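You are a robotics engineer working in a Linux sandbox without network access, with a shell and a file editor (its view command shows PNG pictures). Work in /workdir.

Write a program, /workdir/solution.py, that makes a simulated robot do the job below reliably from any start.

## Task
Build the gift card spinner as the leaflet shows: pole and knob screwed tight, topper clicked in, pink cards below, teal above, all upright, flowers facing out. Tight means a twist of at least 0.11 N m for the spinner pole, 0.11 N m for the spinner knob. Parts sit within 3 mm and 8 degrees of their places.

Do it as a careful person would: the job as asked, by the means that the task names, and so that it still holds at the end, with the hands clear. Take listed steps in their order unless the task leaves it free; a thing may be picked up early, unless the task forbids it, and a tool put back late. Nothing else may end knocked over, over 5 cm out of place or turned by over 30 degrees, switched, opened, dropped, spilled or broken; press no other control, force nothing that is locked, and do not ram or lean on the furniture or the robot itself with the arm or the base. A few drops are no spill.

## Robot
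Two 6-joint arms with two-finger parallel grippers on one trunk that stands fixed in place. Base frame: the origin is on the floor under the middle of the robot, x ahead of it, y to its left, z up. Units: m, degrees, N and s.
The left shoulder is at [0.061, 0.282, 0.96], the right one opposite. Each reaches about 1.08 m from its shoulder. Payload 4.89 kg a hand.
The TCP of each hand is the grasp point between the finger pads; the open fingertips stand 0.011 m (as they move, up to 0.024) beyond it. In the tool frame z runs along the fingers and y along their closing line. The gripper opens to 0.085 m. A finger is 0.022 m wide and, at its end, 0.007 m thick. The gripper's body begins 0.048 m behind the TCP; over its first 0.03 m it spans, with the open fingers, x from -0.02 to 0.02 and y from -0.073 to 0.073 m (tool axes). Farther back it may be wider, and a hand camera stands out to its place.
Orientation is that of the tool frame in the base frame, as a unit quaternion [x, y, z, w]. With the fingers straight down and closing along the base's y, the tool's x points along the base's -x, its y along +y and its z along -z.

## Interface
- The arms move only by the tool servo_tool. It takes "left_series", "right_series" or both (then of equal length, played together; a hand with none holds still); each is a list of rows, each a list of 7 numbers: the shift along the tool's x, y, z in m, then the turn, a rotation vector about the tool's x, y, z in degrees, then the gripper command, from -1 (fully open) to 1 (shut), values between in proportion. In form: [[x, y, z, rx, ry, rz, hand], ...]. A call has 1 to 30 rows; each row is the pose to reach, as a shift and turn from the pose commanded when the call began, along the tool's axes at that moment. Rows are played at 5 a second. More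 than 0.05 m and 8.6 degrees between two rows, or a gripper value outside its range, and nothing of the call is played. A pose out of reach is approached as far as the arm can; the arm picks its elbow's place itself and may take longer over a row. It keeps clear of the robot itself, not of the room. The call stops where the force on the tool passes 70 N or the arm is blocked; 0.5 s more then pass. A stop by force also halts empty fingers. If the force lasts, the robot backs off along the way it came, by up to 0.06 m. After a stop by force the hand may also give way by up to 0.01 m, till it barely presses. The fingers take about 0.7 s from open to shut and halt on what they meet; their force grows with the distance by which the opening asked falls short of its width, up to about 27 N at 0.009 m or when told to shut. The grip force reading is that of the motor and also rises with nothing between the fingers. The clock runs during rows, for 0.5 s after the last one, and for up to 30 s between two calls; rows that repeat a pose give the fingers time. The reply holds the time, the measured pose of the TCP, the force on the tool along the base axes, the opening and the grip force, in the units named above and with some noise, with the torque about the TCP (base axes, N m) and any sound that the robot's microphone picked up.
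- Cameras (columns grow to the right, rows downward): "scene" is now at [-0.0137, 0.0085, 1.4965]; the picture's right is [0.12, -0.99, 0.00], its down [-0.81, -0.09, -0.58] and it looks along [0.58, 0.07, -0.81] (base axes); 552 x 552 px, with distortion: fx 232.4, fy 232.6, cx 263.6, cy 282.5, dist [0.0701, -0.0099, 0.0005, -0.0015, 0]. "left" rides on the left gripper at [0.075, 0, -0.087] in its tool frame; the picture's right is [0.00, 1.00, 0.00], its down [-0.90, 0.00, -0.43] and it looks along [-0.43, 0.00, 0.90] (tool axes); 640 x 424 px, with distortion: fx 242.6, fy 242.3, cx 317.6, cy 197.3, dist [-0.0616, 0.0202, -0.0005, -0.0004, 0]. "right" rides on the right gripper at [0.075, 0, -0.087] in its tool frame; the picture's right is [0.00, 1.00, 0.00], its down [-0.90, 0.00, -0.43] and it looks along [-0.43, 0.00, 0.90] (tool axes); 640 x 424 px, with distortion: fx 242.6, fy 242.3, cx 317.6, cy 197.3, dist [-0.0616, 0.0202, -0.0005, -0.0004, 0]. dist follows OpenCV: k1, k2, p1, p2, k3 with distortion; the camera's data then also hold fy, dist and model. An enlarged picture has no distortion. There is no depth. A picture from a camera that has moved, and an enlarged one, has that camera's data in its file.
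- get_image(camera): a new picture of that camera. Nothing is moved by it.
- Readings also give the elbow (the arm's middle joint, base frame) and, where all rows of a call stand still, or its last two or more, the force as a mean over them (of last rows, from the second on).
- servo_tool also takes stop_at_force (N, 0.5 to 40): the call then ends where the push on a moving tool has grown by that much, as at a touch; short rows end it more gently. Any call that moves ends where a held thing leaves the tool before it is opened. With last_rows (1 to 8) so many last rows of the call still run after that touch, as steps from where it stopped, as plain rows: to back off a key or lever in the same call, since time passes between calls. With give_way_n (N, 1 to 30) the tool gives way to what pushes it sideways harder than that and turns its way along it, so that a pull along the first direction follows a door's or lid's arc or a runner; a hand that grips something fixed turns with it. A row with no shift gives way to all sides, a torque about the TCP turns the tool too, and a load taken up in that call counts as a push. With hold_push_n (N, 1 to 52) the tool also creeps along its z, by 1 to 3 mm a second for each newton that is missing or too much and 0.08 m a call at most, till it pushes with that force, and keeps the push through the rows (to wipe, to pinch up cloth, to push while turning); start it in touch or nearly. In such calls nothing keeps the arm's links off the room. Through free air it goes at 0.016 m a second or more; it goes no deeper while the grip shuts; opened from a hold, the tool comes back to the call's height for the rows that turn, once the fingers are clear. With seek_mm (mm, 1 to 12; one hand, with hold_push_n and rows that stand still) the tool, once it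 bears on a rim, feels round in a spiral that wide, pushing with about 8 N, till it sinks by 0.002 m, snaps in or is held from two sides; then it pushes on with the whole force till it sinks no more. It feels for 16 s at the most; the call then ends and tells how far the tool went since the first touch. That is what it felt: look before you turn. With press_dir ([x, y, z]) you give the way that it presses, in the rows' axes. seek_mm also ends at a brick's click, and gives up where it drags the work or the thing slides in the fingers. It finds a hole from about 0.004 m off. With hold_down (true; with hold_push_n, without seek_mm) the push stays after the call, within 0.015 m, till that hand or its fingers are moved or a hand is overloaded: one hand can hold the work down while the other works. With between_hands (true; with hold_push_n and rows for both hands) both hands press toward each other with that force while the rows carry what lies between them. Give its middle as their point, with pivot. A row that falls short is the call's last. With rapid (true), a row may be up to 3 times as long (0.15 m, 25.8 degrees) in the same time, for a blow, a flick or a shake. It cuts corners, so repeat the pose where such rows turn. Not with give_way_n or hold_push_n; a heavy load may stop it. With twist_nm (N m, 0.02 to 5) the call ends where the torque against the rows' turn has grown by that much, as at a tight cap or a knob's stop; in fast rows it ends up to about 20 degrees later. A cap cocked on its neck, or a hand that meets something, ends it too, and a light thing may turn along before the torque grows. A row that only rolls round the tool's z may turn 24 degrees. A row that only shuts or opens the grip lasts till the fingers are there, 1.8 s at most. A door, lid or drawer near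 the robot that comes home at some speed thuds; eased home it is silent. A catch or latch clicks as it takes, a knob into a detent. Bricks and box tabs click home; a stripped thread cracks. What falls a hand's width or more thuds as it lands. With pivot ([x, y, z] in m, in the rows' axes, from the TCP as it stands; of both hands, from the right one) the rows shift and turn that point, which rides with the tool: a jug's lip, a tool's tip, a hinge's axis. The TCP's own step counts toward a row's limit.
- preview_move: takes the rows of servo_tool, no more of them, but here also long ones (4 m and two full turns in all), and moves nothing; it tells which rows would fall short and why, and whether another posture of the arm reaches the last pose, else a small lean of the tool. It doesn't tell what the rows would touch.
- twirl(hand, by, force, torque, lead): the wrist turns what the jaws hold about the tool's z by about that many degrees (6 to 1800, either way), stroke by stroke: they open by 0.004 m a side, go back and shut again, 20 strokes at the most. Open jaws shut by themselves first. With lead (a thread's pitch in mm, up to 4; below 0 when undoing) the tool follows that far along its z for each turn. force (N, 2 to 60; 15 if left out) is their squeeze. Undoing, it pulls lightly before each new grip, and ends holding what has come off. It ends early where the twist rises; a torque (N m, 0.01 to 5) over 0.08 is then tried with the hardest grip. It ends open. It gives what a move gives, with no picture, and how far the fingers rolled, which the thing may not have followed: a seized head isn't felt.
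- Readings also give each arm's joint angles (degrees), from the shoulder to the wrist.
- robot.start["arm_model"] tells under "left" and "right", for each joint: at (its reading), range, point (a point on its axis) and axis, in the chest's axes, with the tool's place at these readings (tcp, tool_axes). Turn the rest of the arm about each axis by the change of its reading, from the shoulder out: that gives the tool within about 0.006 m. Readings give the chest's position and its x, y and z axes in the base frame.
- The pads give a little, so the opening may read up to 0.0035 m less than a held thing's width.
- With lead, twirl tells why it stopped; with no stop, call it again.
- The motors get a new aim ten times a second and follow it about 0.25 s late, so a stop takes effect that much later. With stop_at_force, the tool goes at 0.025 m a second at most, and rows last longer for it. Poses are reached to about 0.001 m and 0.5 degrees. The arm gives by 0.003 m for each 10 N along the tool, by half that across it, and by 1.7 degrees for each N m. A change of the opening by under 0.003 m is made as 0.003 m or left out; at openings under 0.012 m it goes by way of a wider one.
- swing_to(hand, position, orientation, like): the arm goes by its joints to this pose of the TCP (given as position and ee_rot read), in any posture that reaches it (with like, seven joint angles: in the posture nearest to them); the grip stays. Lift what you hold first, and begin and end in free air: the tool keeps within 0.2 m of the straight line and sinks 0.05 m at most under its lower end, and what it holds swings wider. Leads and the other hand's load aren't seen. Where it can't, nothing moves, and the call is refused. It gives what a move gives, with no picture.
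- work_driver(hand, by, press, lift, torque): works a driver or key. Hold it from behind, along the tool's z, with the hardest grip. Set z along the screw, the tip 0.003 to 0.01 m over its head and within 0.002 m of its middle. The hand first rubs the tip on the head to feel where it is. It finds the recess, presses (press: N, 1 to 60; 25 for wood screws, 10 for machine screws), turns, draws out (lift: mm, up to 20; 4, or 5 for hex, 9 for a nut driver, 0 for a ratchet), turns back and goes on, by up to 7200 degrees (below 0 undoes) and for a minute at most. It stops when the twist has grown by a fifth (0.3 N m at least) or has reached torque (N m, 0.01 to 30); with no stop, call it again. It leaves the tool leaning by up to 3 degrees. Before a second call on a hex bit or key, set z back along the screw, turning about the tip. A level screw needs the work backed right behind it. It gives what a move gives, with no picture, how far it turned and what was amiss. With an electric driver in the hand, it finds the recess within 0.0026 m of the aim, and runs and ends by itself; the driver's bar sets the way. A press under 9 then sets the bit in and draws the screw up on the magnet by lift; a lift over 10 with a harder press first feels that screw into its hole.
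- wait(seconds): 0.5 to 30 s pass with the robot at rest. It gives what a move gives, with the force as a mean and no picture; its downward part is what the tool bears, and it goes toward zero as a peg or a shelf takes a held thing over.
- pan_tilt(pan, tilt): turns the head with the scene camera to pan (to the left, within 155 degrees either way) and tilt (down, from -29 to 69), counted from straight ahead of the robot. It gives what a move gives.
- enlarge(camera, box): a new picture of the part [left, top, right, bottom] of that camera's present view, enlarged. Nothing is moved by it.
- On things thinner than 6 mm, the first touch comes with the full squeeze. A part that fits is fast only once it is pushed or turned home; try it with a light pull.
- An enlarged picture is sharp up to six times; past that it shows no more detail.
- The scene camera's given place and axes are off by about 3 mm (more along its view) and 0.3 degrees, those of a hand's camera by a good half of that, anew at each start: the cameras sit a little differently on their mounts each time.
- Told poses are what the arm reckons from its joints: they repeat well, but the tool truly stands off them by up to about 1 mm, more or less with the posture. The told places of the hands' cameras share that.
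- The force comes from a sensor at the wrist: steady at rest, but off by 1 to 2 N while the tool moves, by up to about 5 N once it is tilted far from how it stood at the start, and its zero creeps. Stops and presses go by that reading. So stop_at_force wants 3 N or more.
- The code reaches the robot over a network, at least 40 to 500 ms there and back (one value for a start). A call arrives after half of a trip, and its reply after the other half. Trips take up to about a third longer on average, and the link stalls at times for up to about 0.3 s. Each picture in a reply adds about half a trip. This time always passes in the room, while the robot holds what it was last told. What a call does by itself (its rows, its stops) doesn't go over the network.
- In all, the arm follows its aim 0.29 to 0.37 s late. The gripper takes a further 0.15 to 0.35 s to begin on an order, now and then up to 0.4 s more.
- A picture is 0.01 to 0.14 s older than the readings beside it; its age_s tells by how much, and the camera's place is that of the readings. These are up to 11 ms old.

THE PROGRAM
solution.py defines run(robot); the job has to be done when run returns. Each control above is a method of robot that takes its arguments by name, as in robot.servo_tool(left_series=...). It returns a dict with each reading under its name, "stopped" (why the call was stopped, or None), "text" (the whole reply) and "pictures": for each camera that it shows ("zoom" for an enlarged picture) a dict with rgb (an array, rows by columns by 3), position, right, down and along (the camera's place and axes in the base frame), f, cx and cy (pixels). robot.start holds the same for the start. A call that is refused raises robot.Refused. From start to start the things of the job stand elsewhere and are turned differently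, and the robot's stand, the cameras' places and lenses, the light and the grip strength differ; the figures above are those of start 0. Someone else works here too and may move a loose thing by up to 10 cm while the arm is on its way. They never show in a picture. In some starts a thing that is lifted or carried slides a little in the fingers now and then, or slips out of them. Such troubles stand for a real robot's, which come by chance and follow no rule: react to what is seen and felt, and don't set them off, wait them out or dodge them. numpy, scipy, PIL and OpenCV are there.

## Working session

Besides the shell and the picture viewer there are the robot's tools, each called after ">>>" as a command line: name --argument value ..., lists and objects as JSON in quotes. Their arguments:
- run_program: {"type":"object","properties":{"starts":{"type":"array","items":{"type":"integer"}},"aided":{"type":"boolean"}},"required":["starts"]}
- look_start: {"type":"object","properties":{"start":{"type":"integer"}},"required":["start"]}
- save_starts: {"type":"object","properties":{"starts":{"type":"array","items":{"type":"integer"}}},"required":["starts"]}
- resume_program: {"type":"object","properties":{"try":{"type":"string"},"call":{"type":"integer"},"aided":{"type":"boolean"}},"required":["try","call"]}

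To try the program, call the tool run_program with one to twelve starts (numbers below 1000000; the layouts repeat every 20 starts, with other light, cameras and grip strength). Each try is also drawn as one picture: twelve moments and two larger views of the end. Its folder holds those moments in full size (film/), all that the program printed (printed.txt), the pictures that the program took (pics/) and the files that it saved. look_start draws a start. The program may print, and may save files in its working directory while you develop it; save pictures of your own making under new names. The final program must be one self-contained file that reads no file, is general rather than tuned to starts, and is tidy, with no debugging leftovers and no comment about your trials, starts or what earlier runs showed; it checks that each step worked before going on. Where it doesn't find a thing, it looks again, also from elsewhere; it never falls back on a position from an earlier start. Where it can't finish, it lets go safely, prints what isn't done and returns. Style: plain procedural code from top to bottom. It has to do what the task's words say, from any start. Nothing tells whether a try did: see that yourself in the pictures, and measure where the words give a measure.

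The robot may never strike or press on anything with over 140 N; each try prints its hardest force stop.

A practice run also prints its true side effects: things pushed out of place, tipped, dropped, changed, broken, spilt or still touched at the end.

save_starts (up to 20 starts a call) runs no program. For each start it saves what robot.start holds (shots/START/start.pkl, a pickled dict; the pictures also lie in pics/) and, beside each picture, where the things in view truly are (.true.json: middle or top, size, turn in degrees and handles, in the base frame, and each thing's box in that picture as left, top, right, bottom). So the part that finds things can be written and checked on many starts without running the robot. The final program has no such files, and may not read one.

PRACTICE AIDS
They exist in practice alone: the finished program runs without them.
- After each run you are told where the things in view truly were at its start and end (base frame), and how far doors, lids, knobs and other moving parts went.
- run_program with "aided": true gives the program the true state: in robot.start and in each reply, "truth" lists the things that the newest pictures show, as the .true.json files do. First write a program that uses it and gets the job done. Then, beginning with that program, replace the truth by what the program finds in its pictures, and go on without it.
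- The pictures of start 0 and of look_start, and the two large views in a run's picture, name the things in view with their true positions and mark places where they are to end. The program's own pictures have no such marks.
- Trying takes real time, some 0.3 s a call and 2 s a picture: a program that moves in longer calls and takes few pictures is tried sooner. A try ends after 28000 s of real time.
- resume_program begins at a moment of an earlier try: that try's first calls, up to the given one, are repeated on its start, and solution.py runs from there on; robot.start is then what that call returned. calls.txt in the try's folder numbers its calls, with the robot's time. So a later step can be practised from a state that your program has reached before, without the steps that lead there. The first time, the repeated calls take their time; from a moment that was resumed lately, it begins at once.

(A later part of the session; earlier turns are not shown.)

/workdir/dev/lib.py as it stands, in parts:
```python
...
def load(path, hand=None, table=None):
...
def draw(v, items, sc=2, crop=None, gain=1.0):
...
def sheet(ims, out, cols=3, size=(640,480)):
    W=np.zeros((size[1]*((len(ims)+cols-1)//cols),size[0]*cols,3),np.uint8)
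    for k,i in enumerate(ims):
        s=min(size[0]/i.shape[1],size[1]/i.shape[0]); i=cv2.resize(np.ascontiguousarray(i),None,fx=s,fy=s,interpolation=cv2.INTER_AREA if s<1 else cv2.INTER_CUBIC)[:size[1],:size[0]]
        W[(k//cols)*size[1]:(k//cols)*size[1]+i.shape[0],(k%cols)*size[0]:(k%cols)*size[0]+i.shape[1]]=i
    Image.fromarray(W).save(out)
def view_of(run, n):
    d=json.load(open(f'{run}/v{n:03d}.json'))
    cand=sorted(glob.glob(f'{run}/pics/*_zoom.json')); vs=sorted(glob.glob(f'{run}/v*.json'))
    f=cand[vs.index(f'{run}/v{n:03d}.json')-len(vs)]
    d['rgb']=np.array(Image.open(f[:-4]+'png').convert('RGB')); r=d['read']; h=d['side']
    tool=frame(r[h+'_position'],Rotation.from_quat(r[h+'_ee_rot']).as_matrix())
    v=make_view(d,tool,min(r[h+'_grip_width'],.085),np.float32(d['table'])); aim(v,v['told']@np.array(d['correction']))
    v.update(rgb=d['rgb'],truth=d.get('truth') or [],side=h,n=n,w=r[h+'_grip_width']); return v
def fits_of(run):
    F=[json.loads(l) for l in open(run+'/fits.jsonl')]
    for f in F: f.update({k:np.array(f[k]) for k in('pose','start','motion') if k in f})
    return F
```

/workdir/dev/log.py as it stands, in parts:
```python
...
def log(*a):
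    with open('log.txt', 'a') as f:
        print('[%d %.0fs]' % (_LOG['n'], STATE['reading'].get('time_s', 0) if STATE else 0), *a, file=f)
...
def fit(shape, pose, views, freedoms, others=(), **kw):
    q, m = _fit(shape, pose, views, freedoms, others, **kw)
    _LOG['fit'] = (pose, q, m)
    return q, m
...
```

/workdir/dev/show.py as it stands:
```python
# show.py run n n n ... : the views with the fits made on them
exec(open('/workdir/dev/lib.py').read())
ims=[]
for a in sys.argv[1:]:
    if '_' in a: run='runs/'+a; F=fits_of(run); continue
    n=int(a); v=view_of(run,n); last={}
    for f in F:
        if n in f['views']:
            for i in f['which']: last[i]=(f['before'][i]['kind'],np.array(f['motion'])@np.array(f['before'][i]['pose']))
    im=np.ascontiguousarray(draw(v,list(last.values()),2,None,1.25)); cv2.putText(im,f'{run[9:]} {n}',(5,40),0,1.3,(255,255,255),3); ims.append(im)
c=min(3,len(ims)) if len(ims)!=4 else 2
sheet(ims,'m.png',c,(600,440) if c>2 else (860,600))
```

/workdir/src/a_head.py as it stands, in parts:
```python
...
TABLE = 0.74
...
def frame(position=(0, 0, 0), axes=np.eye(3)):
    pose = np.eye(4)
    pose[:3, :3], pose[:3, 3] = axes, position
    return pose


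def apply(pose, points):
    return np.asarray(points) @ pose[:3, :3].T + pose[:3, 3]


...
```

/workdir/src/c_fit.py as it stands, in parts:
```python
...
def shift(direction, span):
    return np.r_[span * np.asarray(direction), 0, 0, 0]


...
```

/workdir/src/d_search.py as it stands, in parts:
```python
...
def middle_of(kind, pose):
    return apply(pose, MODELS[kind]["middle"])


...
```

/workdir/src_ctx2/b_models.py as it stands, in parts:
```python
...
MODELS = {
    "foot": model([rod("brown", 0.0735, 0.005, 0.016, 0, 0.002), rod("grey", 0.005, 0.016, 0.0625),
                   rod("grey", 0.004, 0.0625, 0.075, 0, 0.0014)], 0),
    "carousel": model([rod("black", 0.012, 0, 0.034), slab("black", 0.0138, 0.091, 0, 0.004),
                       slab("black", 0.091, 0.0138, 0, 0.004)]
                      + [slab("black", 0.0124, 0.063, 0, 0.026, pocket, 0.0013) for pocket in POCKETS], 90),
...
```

View /workdir/m.png

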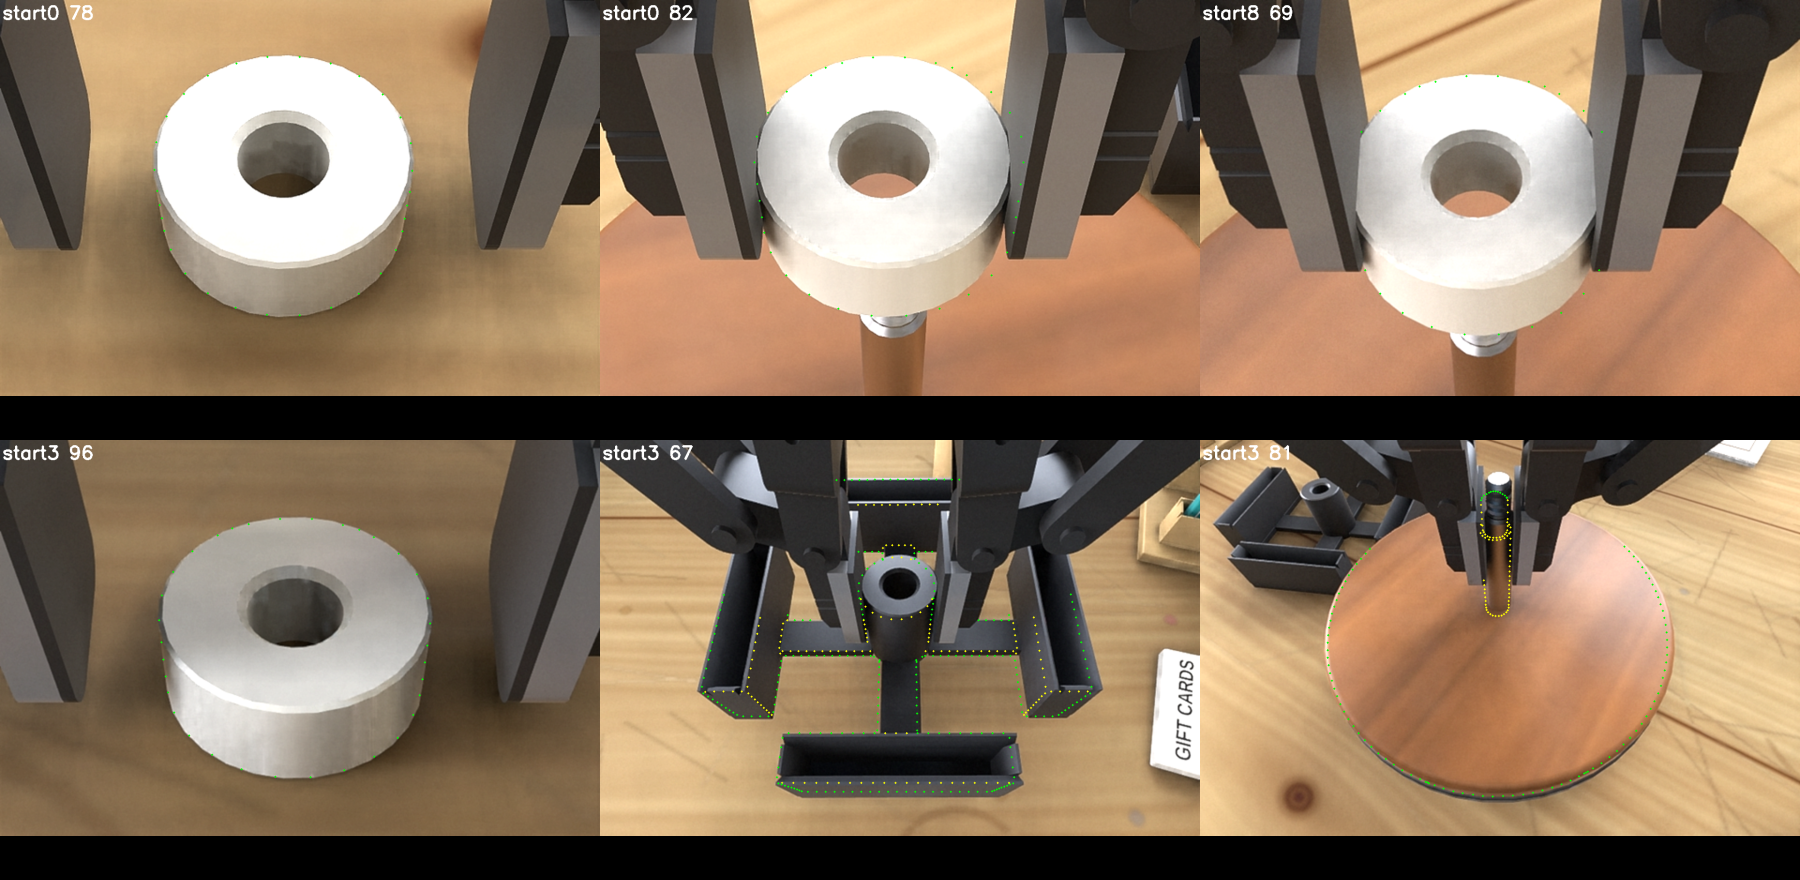

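```bash
cd /workdir/runs && for s in 12 10; do echo "== $s"; grep -v "search\|mount\|reply\|^  \|^$" 012_start$s/log.txt | cut -c1-150 | head -42; done; echo == 7; tail -n +131 012_start7/log.txt | grep -v "search\|mount\|reply\|built" | cut -c1-170 | tail -32
```

```text
== 12
[57 125s] CARRY ring loose right (0.8444 -0.0118 0.7670 y60.0 p0.0) -> SPINNER (0.6892 -0.0458 0.7830 y30.0 p0.0) cost 5.1
[61 145s]   fit loose ring v61 (0.8440 -0.0114 0.7400 x0.0 t0.0/0) d [-0.4 0.4 0.0] 0.0deg mark 0.68 true[1.0 -0.6 0.0] t0
[63 150s]   play {'stop_at_force': 5} off [-0.0 -0.2 0.3] F [0.5, -0.6, -0.1] M [0.06, 0.07, 0.01]
[64 150s]   fit loose ring v64 (0.8438 -0.0116 0.7400 x0.0 t0.0/0) d [-0.2 -0.2 0.0] 0.0deg mark 0.45 true[1.2 -0.4 0.0] t0
[65 152s]   grip 0.0278 23.8 F [0.4, -0.8, 0.1]
[68 158s]   fit held ring v68 (0.6867 -0.0468 0.8390 x-33.4 t29.4/30) d [2.7 -0.0 -11.5] 29.4deg mark 0.12 true[0.7 0.4 -10.2] t0
[68 158s] TROUBLE <run_path>.Trouble: the ring is not seen in the fingers
[70 162s] CARRY ring held right (0.6891 -0.0454 0.8549 y30.0 p0.1) -> SPINNER (0.6892 -0.0456 0.7834 y30.0 p0.1) cost 3.5
[72 165s]   fit held ring v72 (0.6875 -0.0470 0.8353 x-31.1 t16.2/29) d [1.6 0.0 -8.7] 16.2deg mark 0.27 true[0.0 0.2 -8.1] t0
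[72 165s] TROUBLE <run_path>.Trouble: the ring is not seen in the fingers
[74 169s] CARRY ring held right (0.6890 -0.0461 0.8540 y30.0 p0.1) -> SPINNER (0.6892 -0.0456 0.7834 y30.0 p0.1) cost 3.5
[76 172s]   fit held ring v76 (0.6945 -0.0418 0.8213 x-31.4 t19.5/29) d [-6.4 0.0 6.0] 19.6deg mark 0.55 true[-6.3 -4.2 6.0] t0
[77 172s]   fit built foot v77 (0.6886 -0.0455 0.7400 x0.0 t0.0/0) d [-0.6 0.3 0.0] 0.0deg mark 0.59 true[1.4 -0.5 -3.0] t0
[77 172s]   fit built foot v77 (0.6886 -0.0455 0.7400 x0.0 t0.0/0) d [0.0 -0.0 0.0] 0.0deg mark 0.59 true[1.4 -0.5 -3.0] t0
[79 175s]   fit held ring v79 (0.6880 -0.0460 0.8280 x-30.3 t0.5/39) d [1.0 -0.0 -1.2] 0.7deg mark 0.50 true[-7.0 -4.0 2.0] t20
[80 175s]   fit built foot v80 (0.6884 -0.0454 0.7400 x0.0 t0.0/0) d [-0.2 0.0 0.0] 0.0deg mark 0.59 true[1.6 -0.6 -3.0] t0
[80 175s]   fit built foot v80 (0.6884 -0.0454 0.7400 x0.0 t0.0/0) d [0.0 -0.0 0.0] 0.0deg mark 0.59 true[1.6 -0.6 -3.0] t0
[82 180s]   play {'stop_at_force': 4} off [0.1 -0.4 56.0] F [0.6, 1.1, 0.8] M [-0.15, 0.03, -0.03]
[83 193s]   play {'hold_push_n': 8, 'seek_mm': 3} off [-7.6 -6.4 -6.3] F [0.4, 0.8, -0.1] M [-0.08, 0.05, -0.03]
[84 195s]   play {'stop_at_force': 4} off [0.0 -0.3 40.9] F [-0.6, 0.6, 0.6] M [-0.14, 0.04, -0.05]
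[85 200s]   play {'hold_push_n': 8, 'seek_mm': 3} off [-0.5 0.1 -36.9] F [0.7, 0.7, 0.9] M [-0.09, 0.03, -0.03]
[86 201s]   play {'stop_at_force': 4} off [0.0 -0.1 4.0] F [0.9, 0.5, 1.3] M [-0.08, 0.08, -0.04]
[89 205s]   fit built foot v89 (0.6887 -0.0453 0.7400 x0.0 t0.0/0) d [0.2 0.2 0.0] 0.0deg mark 0.64 true[1.3 -0.7 -3.0] t0
[89 205s]   fit built foot v89 (0.6887 -0.0453 0.7400 x0.0 t0.0/0) d [-0.0 0.0 0.0] 0.0deg mark 0.65 true[1.3 -0.7 -3.0] t0
[90 205s]   fit loose ring v90 (0.6887 -0.0453 0.7454 x-30.0 t0.0/0) d [0.0 0.0 -10.6] 0.0deg mark 0.14 true[-15.7 -11.7 10.6] t0
[90 205s] TROUBLE <run_path>.Trouble: the ring is not seen on the spinner
[120 274s] TROUBLE <run_path>.Trouble: no hand can take the ring anywhere
[122 278s] TROUBLE <run_path>.Trouble: no hand can take the ring anywhere
[124 280s] TROUBLE <run_path>.Trouble: no hand can take the ring anywhere
[124 280s] Traceback (most recent call last):
<run_path>.Trouble: no hand can take the ring anywhere
During handling of the above exception, another exception occurred:
Traceback (most recent call last):
RuntimeError: dev: too many troubles
[124 280s] END built 1 real 304
== 10
[56 112s] CARRY carousel loose right (0.7175 0.0873 0.7789 y-15.2 p0.0) -> table (0.6660 -0.2280 0.7789 y-0.0 p0.0) cost 1.6
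[60 133s]   fit loose carousel v60 (0.7193 0.0870 0.7400 x74.8 t0.0/0) d [1.8 -0.3 0.0] 0.0deg mark 0.36 true[-1.3 2.0 0.0] t0
[60 133s] TROUBLE <run_path>.Trouble: the carousel is not where it was
[89 193s] CARRY carousel loose right (0.7175 0.0873 0.7789 y-15.2 p0.0) -> table (0.6660 -0.2280 0.7789 y0.0 p0.0) cost 1.6
[93 204s]   fit loose carousel v93 (0.7193 0.0869 0.7400 x74.9 t0.0/0) d [1.8 -0.4 0.0] 0.1deg mark 0.36 true[-1.3 2.1 0.0] t0
[95 209s]   play {'stop_at_force': 5} off [0.1 -0.1 0.1] F [0.4, -0.4, 0.4] M [0.03, 0.05, 0.01]
[96 209s]   fit loose carousel v96 (0.7188 0.0871 0.7400 x74.8 t0.0/0) d [-0.5 0.2 0.0] 0.1deg mark 0.37 true[-0.8 1.9 0.0] t0
[97 211s]   grip 0.0239 37.9 F [0.4, -0.3, 0.1]
[100 218s]   fit held carousel v100 (0.6626 -0.2286 0.7713 x89.9 t1.9/10) d [3.3 -0.0 -0.1] 1.6deg mark 0.36 true[1.8 0.5 -0.3] t0
[102 223s]   play {'stop_at_force': 4} off [0.2 -0.1 4.0] F [-0.2, -0.6, 0.9] M [0.05, -0.13, -0.02]
[104 226s] CARRY foot loose left (0.8896 0.0835 0.8002 y-30.0 p10.0) -> table (0.7091 0.0431 0.8002 y-30.0 p10.0) cost 2.0
[109 241s]   fit loose foot v109 (0.8917 0.0853 0.7400 x0.0 t0.0/0) d [0.3 2.9 0.0] 0.0deg mark 0.60 true[0.3 0.7 -3.0] t0
[111 248s]   play {'stop_at_force': 5} off [0.5 0.6 0.6] F [-0.2, -0.7, 1.6] M [0.13, 0.03, 0.02]
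[112 248s]   fit loose foot v112 (0.8918 0.0865 0.7400 x0.0 t0.0/0) d [0.1 1.3 0.0] 0.0deg mark 0.56 true[0.2 -0.5 -3.0] t0
[113 250s]   grip 0.0099 37.7 F [-0.1, -0.2, 1.3]
[116 255s]   fit held foot v116 (0.7103 0.0425 0.7721 x-0.0 t0.0/14) d [0.1 -0.0 -1.6] 0.1deg mark 0.65 true[0.6 -0.5 -4.1] t0
[118 260s]   play {'stop_at_force': 4} off [-0.0 0.8 5.5] F [-1.6, -0.2, -7.2] M [0.11, -0.09, 0.01]
[120 264s] CARRY ring loose left (0.9962 0.3238 0.7668 y-30.0 p10.0) -> table (0.7460 0.1843 0.7668 y60.0 p10.0) cost 7.0
[124 273s]   fit loose ring v124 (0.9982 0.3243 0.7400 x0.0 t0.0/0) d [0.2 1.5 0.0] 0.0deg mark 0.81 true[-1.2 -0.3 0.0] t0
[126 277s]   play {'stop_at_force': 5} off [0.4 0.3 0.3] F [-1.3, -0.5, 1.5] M [0.08, -0.15, 0.03]
[127 277s]   fit loose ring v127 (0.9984 0.3241 0.7400 x0.0 t0.0/0) d [0.2 -0.3 0.0] 0.0deg mark 0.78 true[-1.4 -0.1 0.0] t0
[128 279s]   grip 0.0296 38.0 F [-1.2, -0.5, 1.9]
[132 288s]   fit held ring v132 (0.7465 0.1835 0.7712 x90.0 t1.9/-125) d [1.3 0.0 -0.8] 2.0deg mark 0.66 true[0.6 0.7 -0.2] t0
[134 293s]   play {'stop_at_force': 4} off [0.1 0.3 5.0] F [-1.0, -1.2, 0.4] M [0.15, -0.12, 0.03]
[136 296s] CARRY ring loose left (0.7470 0.1860 0.7670 y60.0 p0.0) -> SPINNER (0.7110 0.0420 0.7830 y-30.0 p0.0) cost 4.4
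[139 300s]   fit loose ring v139 (0.7475 0.1869 0.7400 x90.0 t0.0/0) d [0.5 0.9 0.0] 0.0deg mark 0.71 true[-0.5 0.1 0.0] t0
[141 304s]   play {'stop_at_force': 5} off [0.5 0.5 -0.8] F [0.1, 0.3, 0.8] M [-0.05, 0.02, 0.02]
[142 304s]   fit loose ring v142 (0.7473 0.1872 0.7400 x90.0 t0.0/0) d [-0.1 0.3 0.0] 0.0deg mark 0.61 true[-0.3 -0.2 0.0] t0
[143 306s]   grip 0.0296 37.8 F [-0.4, 0.1, 0.4]
[147 315s]   fit held ring v147 (0.7110 0.0412 0.8286 x0.2 t1.3/163) d [-0.0 -0.0 -1.6] 1.1deg mark 0.71 true[0.1 -0.2 -1.6] t0
[148 315s]   fit built foot v148 (0.7116 0.0417 0.7400 x0.0 t0.0/0) d [0.6 -0.3 0.0] 0.0deg mark 0.60 true[-0.6 1.3 -3.0] t0
[148 315s]   fit built foot v148 (0.7116 0.0417 0.7400 x0.0 t0.0/0) d [-0.0 0.0 0.0] 0.0deg mark 0.61 true[-0.6 1.3 -3.0] t0
[151 324s]   play {'stop_at_force': 4} off [-0.2 -0.1 3.9] F [-0.6, -0.3, 1.7] M [0.03, -0.1, 0.01]
[154 327s]   fit built foot v154 (0.7115 0.0425 0.7400 x0.0 t0.0/0) d [-0.1 0.8 0.0] 0.0deg mark 0.64 true[-0.5 0.5 -3.0] t0
[154 327s]   fit built foot v154 (0.7115 0.0426 0.7400 x0.0 t0.0/0) d [0.0 0.0 0.0] 0.0deg mark 0.65 true[-0.5 0.4 -3.0] t0
[155 327s]   fit loose ring v155 (0.7115 0.0426 0.7582 x0.0 t0.0/0) d [0.0 0.0 2.2] 0.0deg mark 0.91 true[0.5 -0.6 -2.2] t0
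[155 327s] TROUBLE <run_path>.Trouble: the ring is not home: it stands 2 mm over its seat
[158 332s] CARRY ring loose left (0.7115 0.0426 0.7851 y-30.0 p0.0) -> SPINNER (0.7115 0.0426 0.7830 y-30.0 p0.0) cost 6.4
[161 338s]   fit loose ring v161 (0.7117 0.0425 0.7582 x0.0 t0.0/0) d [0.1 -0.1 0.0] 0.0deg mark 0.90 true[0.3 -0.5 -2.2] t0
[163 342s]   play {'stop_at_force': 5} off [0.0 0.0 -0.3] F [-0.4, 0.3, 0.3] M [-0.07, -0.06, 0.02]
[164 342s]   fit loose ring v164 (0.7116 0.0427 0.7582 x0.0 t0.0/0) d [-0.1 0.2 0.0] 0.0deg mark 0.82 true[0.4 -0.7 -2.2] t0
[165 343s]   grip 0.0296 37.5 F [-0.6, 0.2, 0.4]
== 7
[213 530s]   fit held pink v213 (0.6600 0.0236 0.8071 x121.6 t0.6/146) d [0.4 -0.0 -1.2] 0.7deg mark 0.74 true[-1.7 1.2 1.9] t1
[216 535s]   play {'stop_at_force': 4} off [0.3 -0.2 0.2] F [-0.4, -1.0, 0.9] M [0.12, -0.01, 0.04]
[220 539s]   fit loose pink v220 (0.6615 0.0219 0.7696 x120.4 t0.0/120) d [0.5 -0.8 -2.4] 0.0deg mark 0.60 true[-2.4 1.1 2.4] t0
[220 539s] TROUBLE <run_path>.Trouble: the pink is not home: it stands -2 mm over its seat
[223 545s] CARRY pink loose right (0.6727 -0.3923 0.8214 y-13.1 p10.0) -> SPINNER (0.6603 0.0239 0.8454 y-59.6 p10.0) cost 3.9
[228 558s]   fit loose pink v228 (0.6742 -0.3924 0.7480 x166.7 t0.0/0) d [0.2 0.2 0.0] 0.2deg mark 0.79 true[-2.2 1.4 0.0] t0
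[228 558s]   way round False [1.    0.447 0.047]
[230 563s]   play {'stop_at_force': 5} off [0.0 -0.0 -0.0] F [0.0, 0.4, -0.3] M [-0.07, 0.0, -0.02]
[231 563s]   fit loose pink v231 (0.6732 -0.3926 0.7480 x166.7 t0.0/0) d [-1.0 -0.2 0.0] 0.0deg mark 0.60 true[-1.2 1.6 0.0] t0
[232 564s]   grip 0.0561 26.4 F [-0.3, -0.2, 1.0]
[235 575s] TROUBLE <run_path>.Trouble: the right hand fell short of its goal
```

```bash
cd /workdir && python dev/show.py 012_start12 68 012_start10 96 155 012_start3 63
```

```text
(no output)
```

View /workdir/m.png

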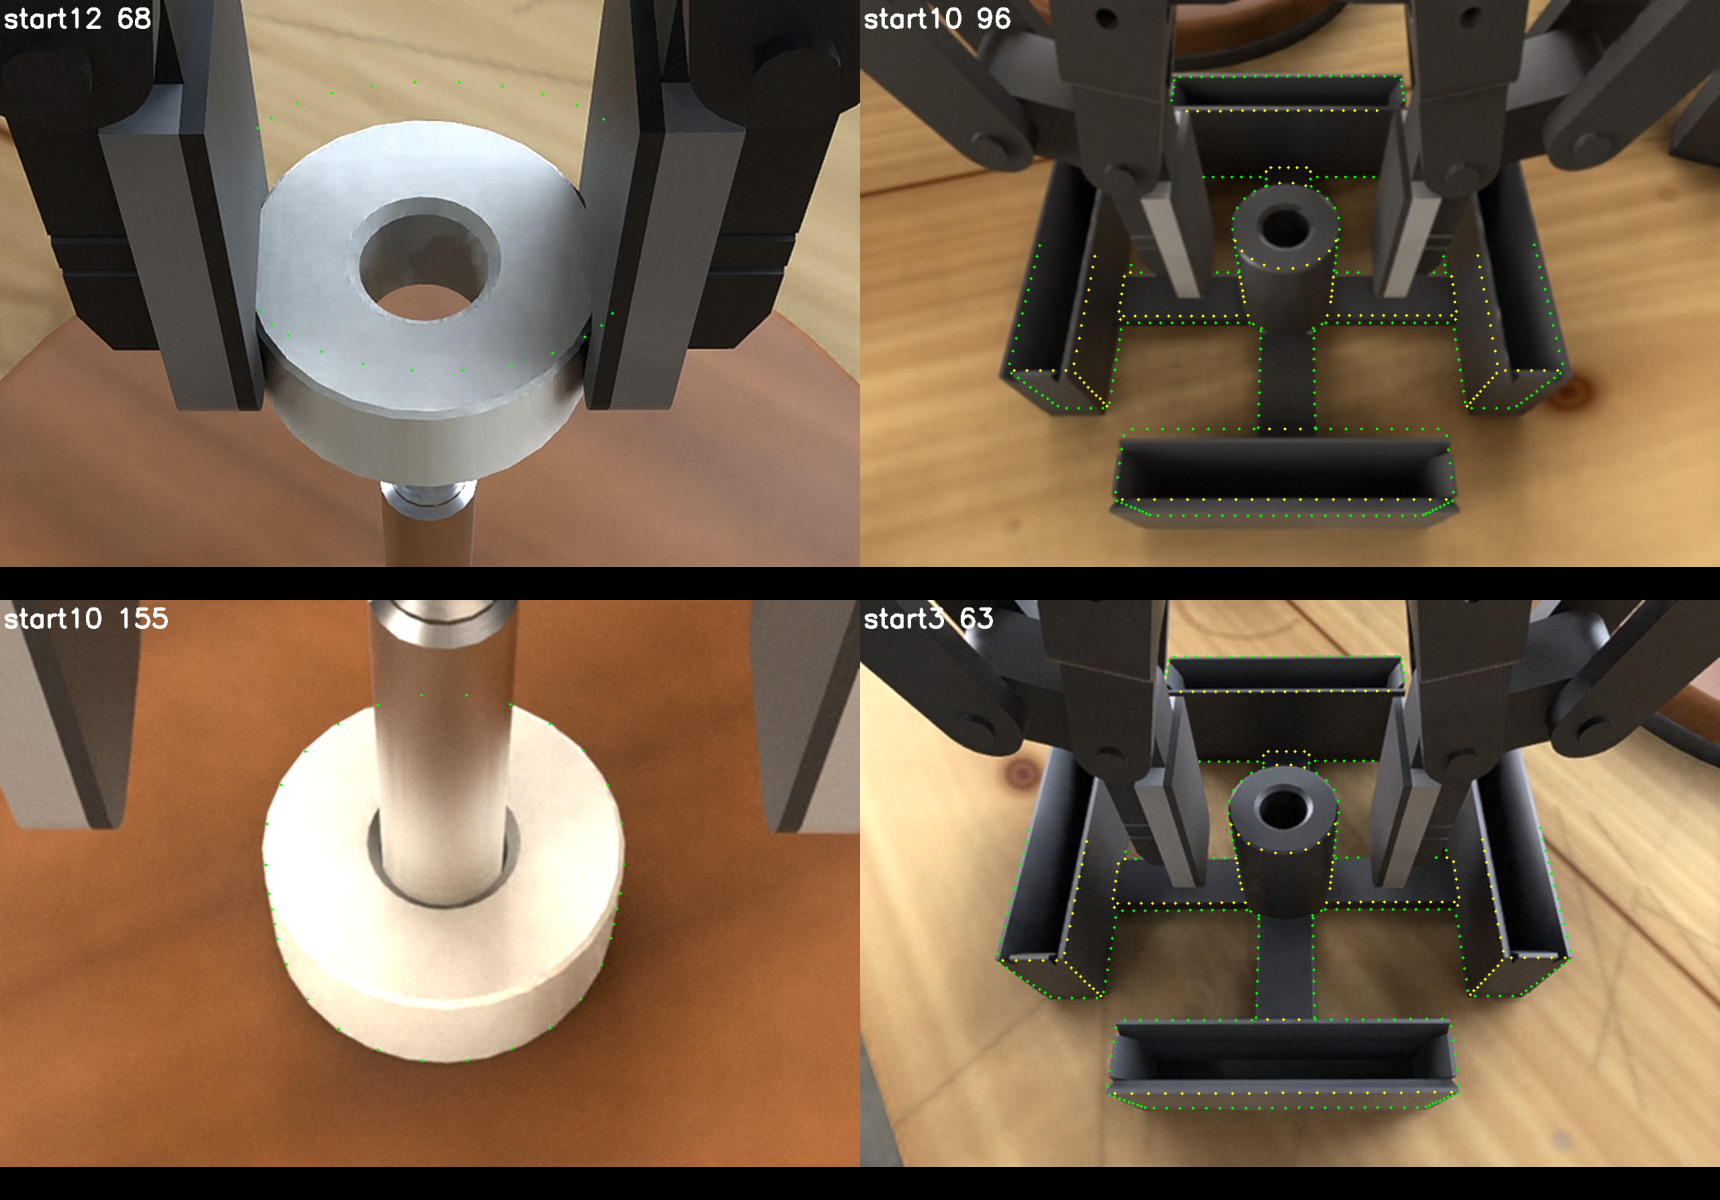

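```bash
cd /workdir && python - <<'E'
import json,glob
for s in range(20):
    f=sorted(glob.glob(f'shots/{s}/**/*scene.true.json',recursive=True))
    if not f: print(s,'none'); continue
    T=json.load(open(f[0])); T=T if isinstance(T,list) else T.get('things',T)
    d={}
    for t in T: d.setdefault(t['name'].split()[-1],t.get('size'))
    print(s,{k:v for k,v in d.items() if k in('foot','carousel','ring','pole','knob','pack','topper')})
E
grep mount runs/012_start*/log.txt | cut -c1-120
```

```text
0 {'foot': [0.15, 0.15, 0.075], 'ring': [0.03, 0.03, 0.012], 'carousel': [0.118, 0.118, 0.034], 'pack': [0.056, 0.006, 0.076], 'pole': [0.025, 0.025, 0.127], 'knob': [0.028, 0.028, 0.036], 'topper': [0.056, 0.014, 0.055]}
1 {'foot': [0.15, 0.15, 0.075], 'ring': [0.03, 0.03, 0.012], 'carousel': [0.118, 0.118, 0.034], 'pack': [0.056, 0.006, 0.076], 'pole': [0.025, 0.025, 0.127], 'knob': [0.028, 0.028, 0.036], 'topper': [0.056, 0.014, 0.055]}
2 {'foot': [0.15, 0.15, 0.075], 'ring': [0.03, 0.03, 0.012], 'carousel': [0.118, 0.118, 0.034], 'pack': [0.056, 0.006, 0.076], 'pole': [0.025, 0.025, 0.127], 'knob': [0.028, 0.028, 0.036], 'topper': [0.056, 0.014, 0.055]}
3 {'foot': [0.15, 0.15, 0.075], 'ring': [0.03, 0.03, 0.012], 'carousel': [0.118, 0.118, 0.034], 'pack': [0.056, 0.006, 0.076], 'pole': [0.025, 0.025, 0.127], 'knob': [0.028, 0.028, 0.036], 'topper': [0.056, 0.014, 0.055]}
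4 {'foot': [0.15, 0.15, 0.075], 'ring': [0.03, 0.03, 0.012], 'carousel': [0.118, 0.118, 0.034], 'pack': [0.056, 0.006, 0.076], 'pole': [0.025, 0.025, 0.127], 'knob': [0.028, 0.028, 0.036], 'topper': [0.056, 0.014, 0.055]}
5 {'foot': [0.15, 0.15, 0.075], 'ring': [0.03, 0.03, 0.012], 'carousel': [0.118, 0.118, 0.034], 'pack': [0.056, 0.006, 0.076], 'pole': [0.025, 0.025, 0.127], 'knob': [0.028, 0.028, 0.036], 'topper': [0.056, 0.014, 0.055]}
6 {'foot': [0.15, 0.15, 0.075], 'ring': [0.03, 0.03, 0.012], 'carousel': [0.118, 0.118, 0.034], 'pack': [0.056, 0.006, 0.076], 'pole': [0.025, 0.025, 0.127], 'knob': [0.028, 0.028, 0.036], 'topper': [0.056, 0.014, 0.055]}
7 {'foot': [0.15, 0.15, 0.075], 'ring': [0.03, 0.03, 0.012], 'carousel': [0.118, 0.118, 0.034], 'pack': [0.056, 0.006, 0.076], 'pole': [0.025, 0.025, 0.127], 'knob': [0.028, 0.028, 0.036], 'topper': [0.056, 0.014, 0.055]}
8 {'foot': [0.15, 0.15, 0.075], 'ring': [0.03, 0.03, 0.012], 'carousel': [0.118, 0.118, 0.034], 'pack': [0.056, 0.006, 0.076], 'pole': [0.025, 0.025, 0.127], 'knob': [0.028, 0.028, 0.036], 'topper': [0.056, 0.014, 0.055]}
9 {'foot': [0.15, 0.15, 0.075], 'ring': [0.03, 0.03, 0.012], 'carousel': [0.118, 0.118, 0.034], 'pack': [0.056, 0.006, 0.076], 'pole': [0.025, 0.025, 0.127], 'knob': [0.028, 0.028, 0.036], 'topper': [0.056, 0.014, 0.055]}
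10 {'foot': [0.15, 0.15, 0.075], 'ring': [0.03, 0.03, 0.012], 'carousel': [0.118, 0.118, 0.034], 'pack': [0.056, 0.006, 0.076], 'pole': [0.025, 0.025, 0.127], 'knob': [0.028, 0.028, 0.036], 'topper': [0.056, 0.014, 0.055]}
11 {'foot': [0.15, 0.15, 0.075], 'ring': [0.03, 0.03, 0.012], 'carousel': [0.118, 0.118, 0.034], 'pack': [0.056, 0.006, 0.076], 'pole': [0.025, 0.025, 0.127], 'knob': [0.028, 0.028, 0.036], 'topper': [0.056, 0.014, 0.055]}
12 {'foot': [0.15, 0.15, 0.075], 'ring': [0.03, 0.03, 0.012], 'carousel': [0.118, 0.118, 0.034], 'pack': [0.056, 0.006, 0.076], 'pole': [0.025, 0.025, 0.127], 'knob': [0.028, 0.028, 0.036], 'topper': [0.056, 0.014, 0.055]}
13 {'foot': [0.15, 0.15, 0.075], 'ring': [0.03, 0.03, 0.012], 'carousel': [0.118, 0.118, 0.034], 'pack': [0.056, 0.006, 0.076], 'pole': [0.025, 0.025, 0.127], 'knob': [0.028, 0.028, 0.036], 'topper': [0.056, 0.014, 0.055]}
14 {'foot': [0.15, 0.15, 0.075], 'ring': [0.03, 0.03, 0.012], 'carousel': [0.118, 0.118, 0.034], 'pack': [0.056, 0.006, 0.076], 'pole': [0.025, 0.025, 0.127], 'knob': [0.028, 0.028, 0.036], 'topper': [0.056, 0.014, 0.055]}
15 {'foot': [0.15, 0.15, 0.075], 'ring': [0.03, 0.03, 0.012], 'carousel': [0.118, 0.118, 0.034], 'pack': [0.056, 0.006, 0.076], 'pole': [0.025, 0.025, 0.127], 'knob': [0.028, 0.028, 0.036], 'topper': [0.056, 0.014, 0.055]}
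16 {'foot': [0.15, 0.15, 0.075], 'ring': [0.03, 0.03, 0.012], 'carousel': [0.118, 0.118, 0.034], 'pack': [0.056, 0.006, 0.076], 'pole': [0.025, 0.025, 0.127], 'knob': [0.028, 0.028, 0.036], 'topper': [0.056, 0.014, 0.055]}
17 {'foot': [0.15, 0.15, 0.075], 'ring': [0.03, 0.03, 0.012], 'carousel': [0.118, 0.118, 0.034], 'pack': [0.056, 0.006, 0.076], 'pole': [0.025, 0.025, 0.127], 'knob': [0.028, 0.028, 0.036], 'topper': [0.056, 0.014, 0.055]}
18 {'foot': [0.15, 0.15, 0.075], 'ring': [0.03, 0.03, 0.012], 'carousel': [0.118, 0.118, 0.034], 'pack': [0.056, 0.006, 0.076], 'pole': [0.025, 0.025, 0.127], 'knob': [0.028, 0.028, 0.036], 'topper': [0.056, 0.014, 0.055]}
19 {'foot': [0.15, 0.15, 0.075], 'ring': [0.03, 0.03, 0.012], 'carousel': [0.118, 0.118, 0.034], 'pack': [0.056, 0.006, 0.076], 'pole': [0.025, 0.025, 0.127], 'knob': [0.028, 0.028, 0.036], 'topper': [0.056, 0.014, 0.055]}
runs/012_start0/log.txt:[15 30s]   mount [-1.12 -0.59  1.17] [ 0.11  0.09 -0.06] rest 0.13
runs/012_start0/log.txt:[30 63s]   mount [-0.33  0.65  2.03] [-0.18  0.09 -0.13] rest 0.20
runs/012_start10/log.txt:[15 28s]   mount [ 1.84  0.67 -0.02] [-0.03 -0.12 -0.11] rest 0.44
runs/012_start10/log.txt:[30 57s]   mount [-1.14  1.28 -3.86] [-0.25  0.22  0.03] rest 0.48
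runs/012_start12/log.txt:[16 32s]   mount [ 0.56 -0.16 -1.4 ] [0.01 0.1  0.04] rest 0.10
runs/012_start12/log.txt:[31 65s]   mount [ 0.17  0.51 -2.81] [-0.07  0.07  0.03] rest 0.14
runs/012_start3/log.txt:[16 30s]   mount [-0.23  1.52  1.25] [-0.06 -0.11 -0.12] rest 0.24
runs/012_start3/log.txt:[31 60s]   mount [-0.58  0.48  2.35] [ 0.02 -0.06 -0.16] rest 0.21
runs/012_start7/log.txt:[16 29s]   mount [-0.9   2.09  2.42] [0.02 0.03 0.02] rest 0.20
runs/012_start7/log.txt:[31 58s]   mount [-0.12  0.06 -3.21] [-0.05 -0.14 -0.07] rest 0.13
runs/012_start8/log.txt:[16 30s]   mount [-1.87  1.68 -0.14] [0.01 0.02 0.03] rest 0.20
runs/012_start8/log.txt:[31 60s]   mount [-0.82 -0.35 -0.1 ] [-0.04 -0.03 -0.  ] rest 0.16
```

```bash
cd /workdir && cat > dev/t10.py <<'E'
exec(open('/workdir/dev/lib.py').read())
for s in sys.argv[1:]:
    run='runs/'+s; F=fits_of(run); out=[]; seen=set()
    for f in F:
        t=f['before'][f['first']]
        if t['state']=='held' or len(f['which'])>1 or f['views'][0] in seen or f['mark']<.3: continue
        seen.add(f['views'][0])
        if len(out)>11: break
        v=view_of(run,f['views'][0]); p=f['motion']@np.array(t['pose']); k=t['kind']
        if abs(p[2,3]-np.array(t['pose'])[2,3])>1e-4: p=np.array(t['pose'])
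        q,m=fit(MODELS[k],p,[v],[shift(a,.005) for a in (X,Y,Z)])
        out.append('%s %s v%d d%.0f dz%.1f m%.2f/%.2f'%(v['side'][0],k,v['n'],1000*np.linalg.norm(v['pose'][:3,3]-middle_of(k,p)),1000*(q-p)[2,3],m,f['mark']))
    print(s,*sorted(out),sep='\n   ')
E
python dev/t10.py 012_start10 012_start7 012_start3 | paste -sd' ' | sed 's/012_/\n012_/g' | tr -s ' '; python - <<'E'
import json,glob
for s in (0,3,7,10,12):
    print(s,[ (round(json.load(open(f))['f'],1)) for f in sorted(glob.glob(f'/workdir/runs/012_start{s}/v0*.json'))[:1]], [ {k:json.load(open(f)).get(k) for k in ('f','fy','cx','cy','dist')} for f in glob.glob(f'/workdir/shots/{s}/**/*left.json',recursive=True)[:1]])
E
```

```text
012_start10 l foot v109 d171 dz1.5 m0.65/0.60 l foot v112 d130 dz1.6 m0.67/0.56 l foot v148 d177 dz1.5 m0.57/0.60 l foot v154 d134 dz0.6 m0.63/0.64 l ring v124 d147 dz1.9 m0.85/0.81 l ring v127 d130 dz1.7 m0.81/0.78 l ring v139 d150 dz2.4 m0.82/0.71 l ring v142 d131 dz1.6 m0.71/0.61 l ring v155 d150 dz2.1 m0.82/0.91 r carousel v60 d164 dz2.4 m0.57/0.36 r carousel v93 d163 dz2.4 m0.57/0.36 r carousel v96 d136 dz2.2 m0.54/0.37 
012_start7 l foot v84 d175 dz-0.4 m0.59/0.70 l foot v90 d132 dz-0.3 m0.65/0.67 l ring v62 d144 dz-0.0 m0.61/0.61 l ring v65 d127 dz-0.7 m0.52/0.51 l ring v76 d146 dz0.0 m0.63/0.63 l ring v79 d129 dz-0.8 m0.56/0.55 l ring v91 d147 dz0.1 m0.51/0.58 r carousel v100 d135 dz-1.5 m0.52/0.46 r carousel v113 d160 dz-1.6 m0.57/0.58 r carousel v97 d162 dz-2.1 m0.53/0.44 r pole v116 d204 dz-1.3 m0.45/0.44 r pole v120 d135 dz-1.3 m0.44/0.43 
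012_start3 l ring v129 d146 dz0.6 m0.57/0.57 l ring v132 d128 dz0.3 m0.32/0.32 l ring v165 d147 dz0.4 m0.57/0.58 l ring v168 d129 dz0.1 m0.31/0.31 l ring v201 d147 dz0.3 m0.66/0.66 l ring v204 d128 dz0.4 m0.31/0.31 l ring v93 d146 dz0.4 m0.60/0.60 l ring v96 d128 dz0.3 m0.33/0.33 r carousel v60 d157 dz-1.0 m0.56/0.56 r carousel v63 d130 dz-0.9 m0.54/0.54 r foot v74 d169 dz-0.2 m0.63/0.63 r foot v77 d128 dz-0.1 m0.64/0.63
0 [344.1] [{'f': 242.6, 'fy': 242.3, 'cx': 317.6, 'cy': 197.3, 'dist': [-0.0616, 0.0202, -0.0005, -0.0004, 0]}]
3 [344.1] [{'f': 242.6, 'fy': 242.3, 'cx': 317.6, 'cy': 197.3, 'dist': [-0.0616, 0.0202, -0.0005, -0.0004, 0]}]
7 [344.1] [{'f': 242.6, 'fy': 242.3, 'cx': 317.6, 'cy': 197.3, 'dist': [-0.0616, 0.0202, -0.0005, -0.0004, 0]}]
10 [344.1] [{'f': 242.6, 'fy': 242.3, 'cx': 317.6, 'cy': 197.3, 'dist': [-0.0616, 0.0202, -0.0005, -0.0004, 0]}]
12 [344.1] [{'f': 242.6, 'fy': 242.3, 'cx': 317.6, 'cy': 197.3, 'dist': [-0.0616, 0.0202, -0.0005, -0.0004, 0]}]
```

```bash
cd /workdir && cat > dev/t11.py <<'E'
exec(open('/workdir/dev/lib.py').read())
import re
for s in (0,3,7,8,10,12):
    run=f'runs/012_start{s}'; ns=sorted(int(f[-8:-5]) for f in glob.glob(run+'/v*.json'))
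    ms=[int(x) for x in re.findall(r'\[(\d+) \d+s\]   mount',open(run+'/log.txt').read())]
    for m in ms:
        vs=[view_of(run,n) for n in [n for n in ns if n<=m][-5:]]
        c=np.array([t for t in vs[0]['truth'] if t['name']=='spinner foot'][0]['centre']); p0=frame([c[0],c[1],TABLE])
        pl=[fit(MODELS['foot'],p0,[v],[shift(a,.006) for a in (X,Y,Z)],rounds=4)[0][:3,3] for v in vs]
        for name,pri in (('none',[9,9]),('f',[.002,9]),('both',[.002,.002])):
            rows=[np.c_[np.diag([.1]*3+[.06]*3+pri),np.zeros((8,2))]]; sides=[np.zeros(8)]
            for v,p in zip(vs,pl):
                ax,lo=v['pose'][:3,:3],apply(v['into'],p)
                rows.append(np.c_[ax,ax@np.cross(np.eye(3),lo).T,ax@(lo*Z),ax@lo,-np.eye(3)[:,:2]]); sides.append(TABLE*Z-p)
            A,b=np.vstack(rows),np.concatenate(sides); x=np.linalg.lstsq(A,b,rcond=None)[0]
            print(s,vs[0]['side'][0],name,(x[:3]*1000).round(1),np.degrees(x[3:6]).round(2),(x[6:8]*100).round(2),'rest %.2f'%(1000*np.abs(A@x-b)[8:].max()))
E
python dev/t11.py
```

```text
0 l none [-0.9 -0.6  1.2] [ 0.11  0.06 -0.08] [0. 0.] rest 0.18
0 l f [-0.9 -0.5  0.9] [ 0.12  0.06 -0.08] [ 0.09 -0.  ] rest 0.17
0 l both [-0.9 -0.4  0.8] [ 0.18  0.06 -0.08] [ 0.5  -0.35] rest 0.15
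0 r none [0.3 0.7 2.1] [-0.17  0.   -0.2 ] [0. 0.] rest 0.31
0 r f [0.3 0.8 1.7] [-0.15  0.   -0.2 ] [ 0.13 -0.  ] rest 0.31
0 r both [0.3 0.7 1.6] [-0.14  0.01 -0.2 ] [ 0.35 -0.21] rest 0.25
3 l none [0.5 1.8 1.3] [-0.02 -0.22 -0.19] [-0. -0.] rest 0.34
3 l f [0.5 1.8 1.4] [-0.02 -0.22 -0.19] [-0.03 -0.  ] rest 0.34
3 l both [0.5 1.7 1.4] [-0.02 -0.22 -0.19] [ 0.   -0.03] rest 0.34
3 r none [-0.6  0.4  2.4] [-0.   -0.06 -0.15] [0. 0.] rest 0.27
3 r f [-0.6  0.5  2.1] [ 0.01 -0.06 -0.15] [0.1 0. ] rest 0.24
3 r both [-0.6  0.3  2.4] [-0.09 -0.07 -0.15] [-0.64  0.62] rest 0.20
7 l none [-0.9  2.   2.4] [0.01 0.02 0.02] [0. 0.] rest 0.32
7 l f [-0.9  2.2  1.7] [0.06 0.02 0.02] [0.27 0.  ] rest 0.23
7 l both [-0.9  2.1  1.8] [-0.03  0.02  0.02] [-0.23  0.43] rest 0.22
7 r none [-0.1 -0.2 -3.3] [-0.09 -0.14 -0.07] [0. 0.] rest 0.37
7 r f [-0.1  0.2 -4.6] [-0.02 -0.14 -0.07] [0.43 0.  ] rest 0.21
7 r both [-0.1  0.1 -4.5] [-0.08 -0.14 -0.07] [0.08 0.3 ] rest 0.20
8 l none [-1.8  1.5 -0.2] [-0.01  0.01  0.03] [0. 0.] rest 0.31
8 l f [-1.9  1.9 -1.2] [0.05 0.02 0.03] [0.34 0.  ] rest 0.20
8 l both [-1.8  1.7 -1. ] [-0.05  0.01  0.03] [-0.23  0.49] rest 0.19
8 r none [-0.8 -0.5 -0.1] [-0.07 -0.03 -0.  ] [0. 0.] rest 0.37
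8 r f [-0.8 -0.2 -1.1] [-0.01 -0.03 -0.  ] [0.34 0.  ] rest 0.25
8 r both [-0.8 -0.2 -1.1] [-0.02 -0.03 -0.  ] [0.27 0.06] rest 0.25
10 l none [3.1 1.3 0.5] [ 0.11 -0.3  -0.3 ] [-0. -0.] rest 1.61
10 l f [3.  0.1 3.8] [-0.1  -0.29 -0.29] [-1.13 -0.  ] rest 1.01
10 l both [3.  0.5 3.2] [ 0.15 -0.3  -0.3 ] [ 0.56 -1.41] rest 0.97
10 r none [-2.6  1.9 -3.9] [-0.15  0.42  0.17] [-0. -0.] rest 0.96
10 r f [-2.6  1.1  0.3] [-0.29  0.41  0.16] [-1.31 -0.  ] rest 0.57
10 r both [-2.6  0.4  0.1] [-0.28  0.41  0.16] [-0.27 -1.02] rest 0.55
12 l none [ 0.6 -0.2 -1.4] [-0.01  0.09  0.04] [0. 0.] rest 0.23
12 l f [ 0.6 -0.1 -1.8] [0.01 0.09 0.04] [0.12 0.  ] rest 0.16
12 l both [ 0.6 -0.2 -1.7] [-0.03  0.09  0.04] [-0.11  0.2 ] rest 0.15
12 r none [ 0.2  0.3 -2.9] [-0.11  0.07  0.03] [0. 0.] rest 0.31
12 r f [ 0.2  0.6 -3.9] [-0.05  0.07  0.03] [0.33 0.  ] rest 0.14
12 r both [ 0.2  0.6 -3.8] [-0.08  0.07  0.03] [0.15 0.16] rest 0.14
```

```bash
cd /workdir && cat > dev/z1.py <<'E'
exec(open('/workdir/dev/lib.py').read())
ims=[]
for run,n in (('012_start10',13),('012_start10',28),('012_start10',112),('012_start7',14),('012_start7',90),('012_start3',77)):
    ns=sorted(int(f[-8:-5]) for f in glob.glob('runs/'+run+'/v*.json')); n=max(x for x in ns if x<=n)
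    v=view_of('runs/'+run,n); c=np.array([t for t in v['truth'] if t['name']=='spinner foot'][0]['centre'])
    p,m=fit(MODELS['foot'],frame([c[0],c[1],TABLE]),[v],[shift(a,.006) for a in (X,Y,Z)])
    ims.append(draw(v,[('foot',p)],2,20,1.2)); print(n,p[:3,3],m,v['rgb'].shape)
sheet(ims,'m.png',3,(620,560))
E
python dev/z1.py
```

```text
13 [0.8925 0.0847 0.7396] 0.6283450885460584 (422, 640, 3)
28 [0.8918 0.085  0.7372] 0.621007389783212 (422, 640, 3)
112 [0.8916 0.0865 0.7416] 0.6730472427090378 (422, 640, 3)
14 [ 0.6834 -0.0232  0.741 ] 0.6949139381583547 (422, 640, 3)
90 [ 0.6859 -0.0214  0.7397] 0.6488522547746124 (422, 640, 3)
77 [ 0.874  -0.0642  0.7397] 0.6512053842127529 (422, 640, 3)
```

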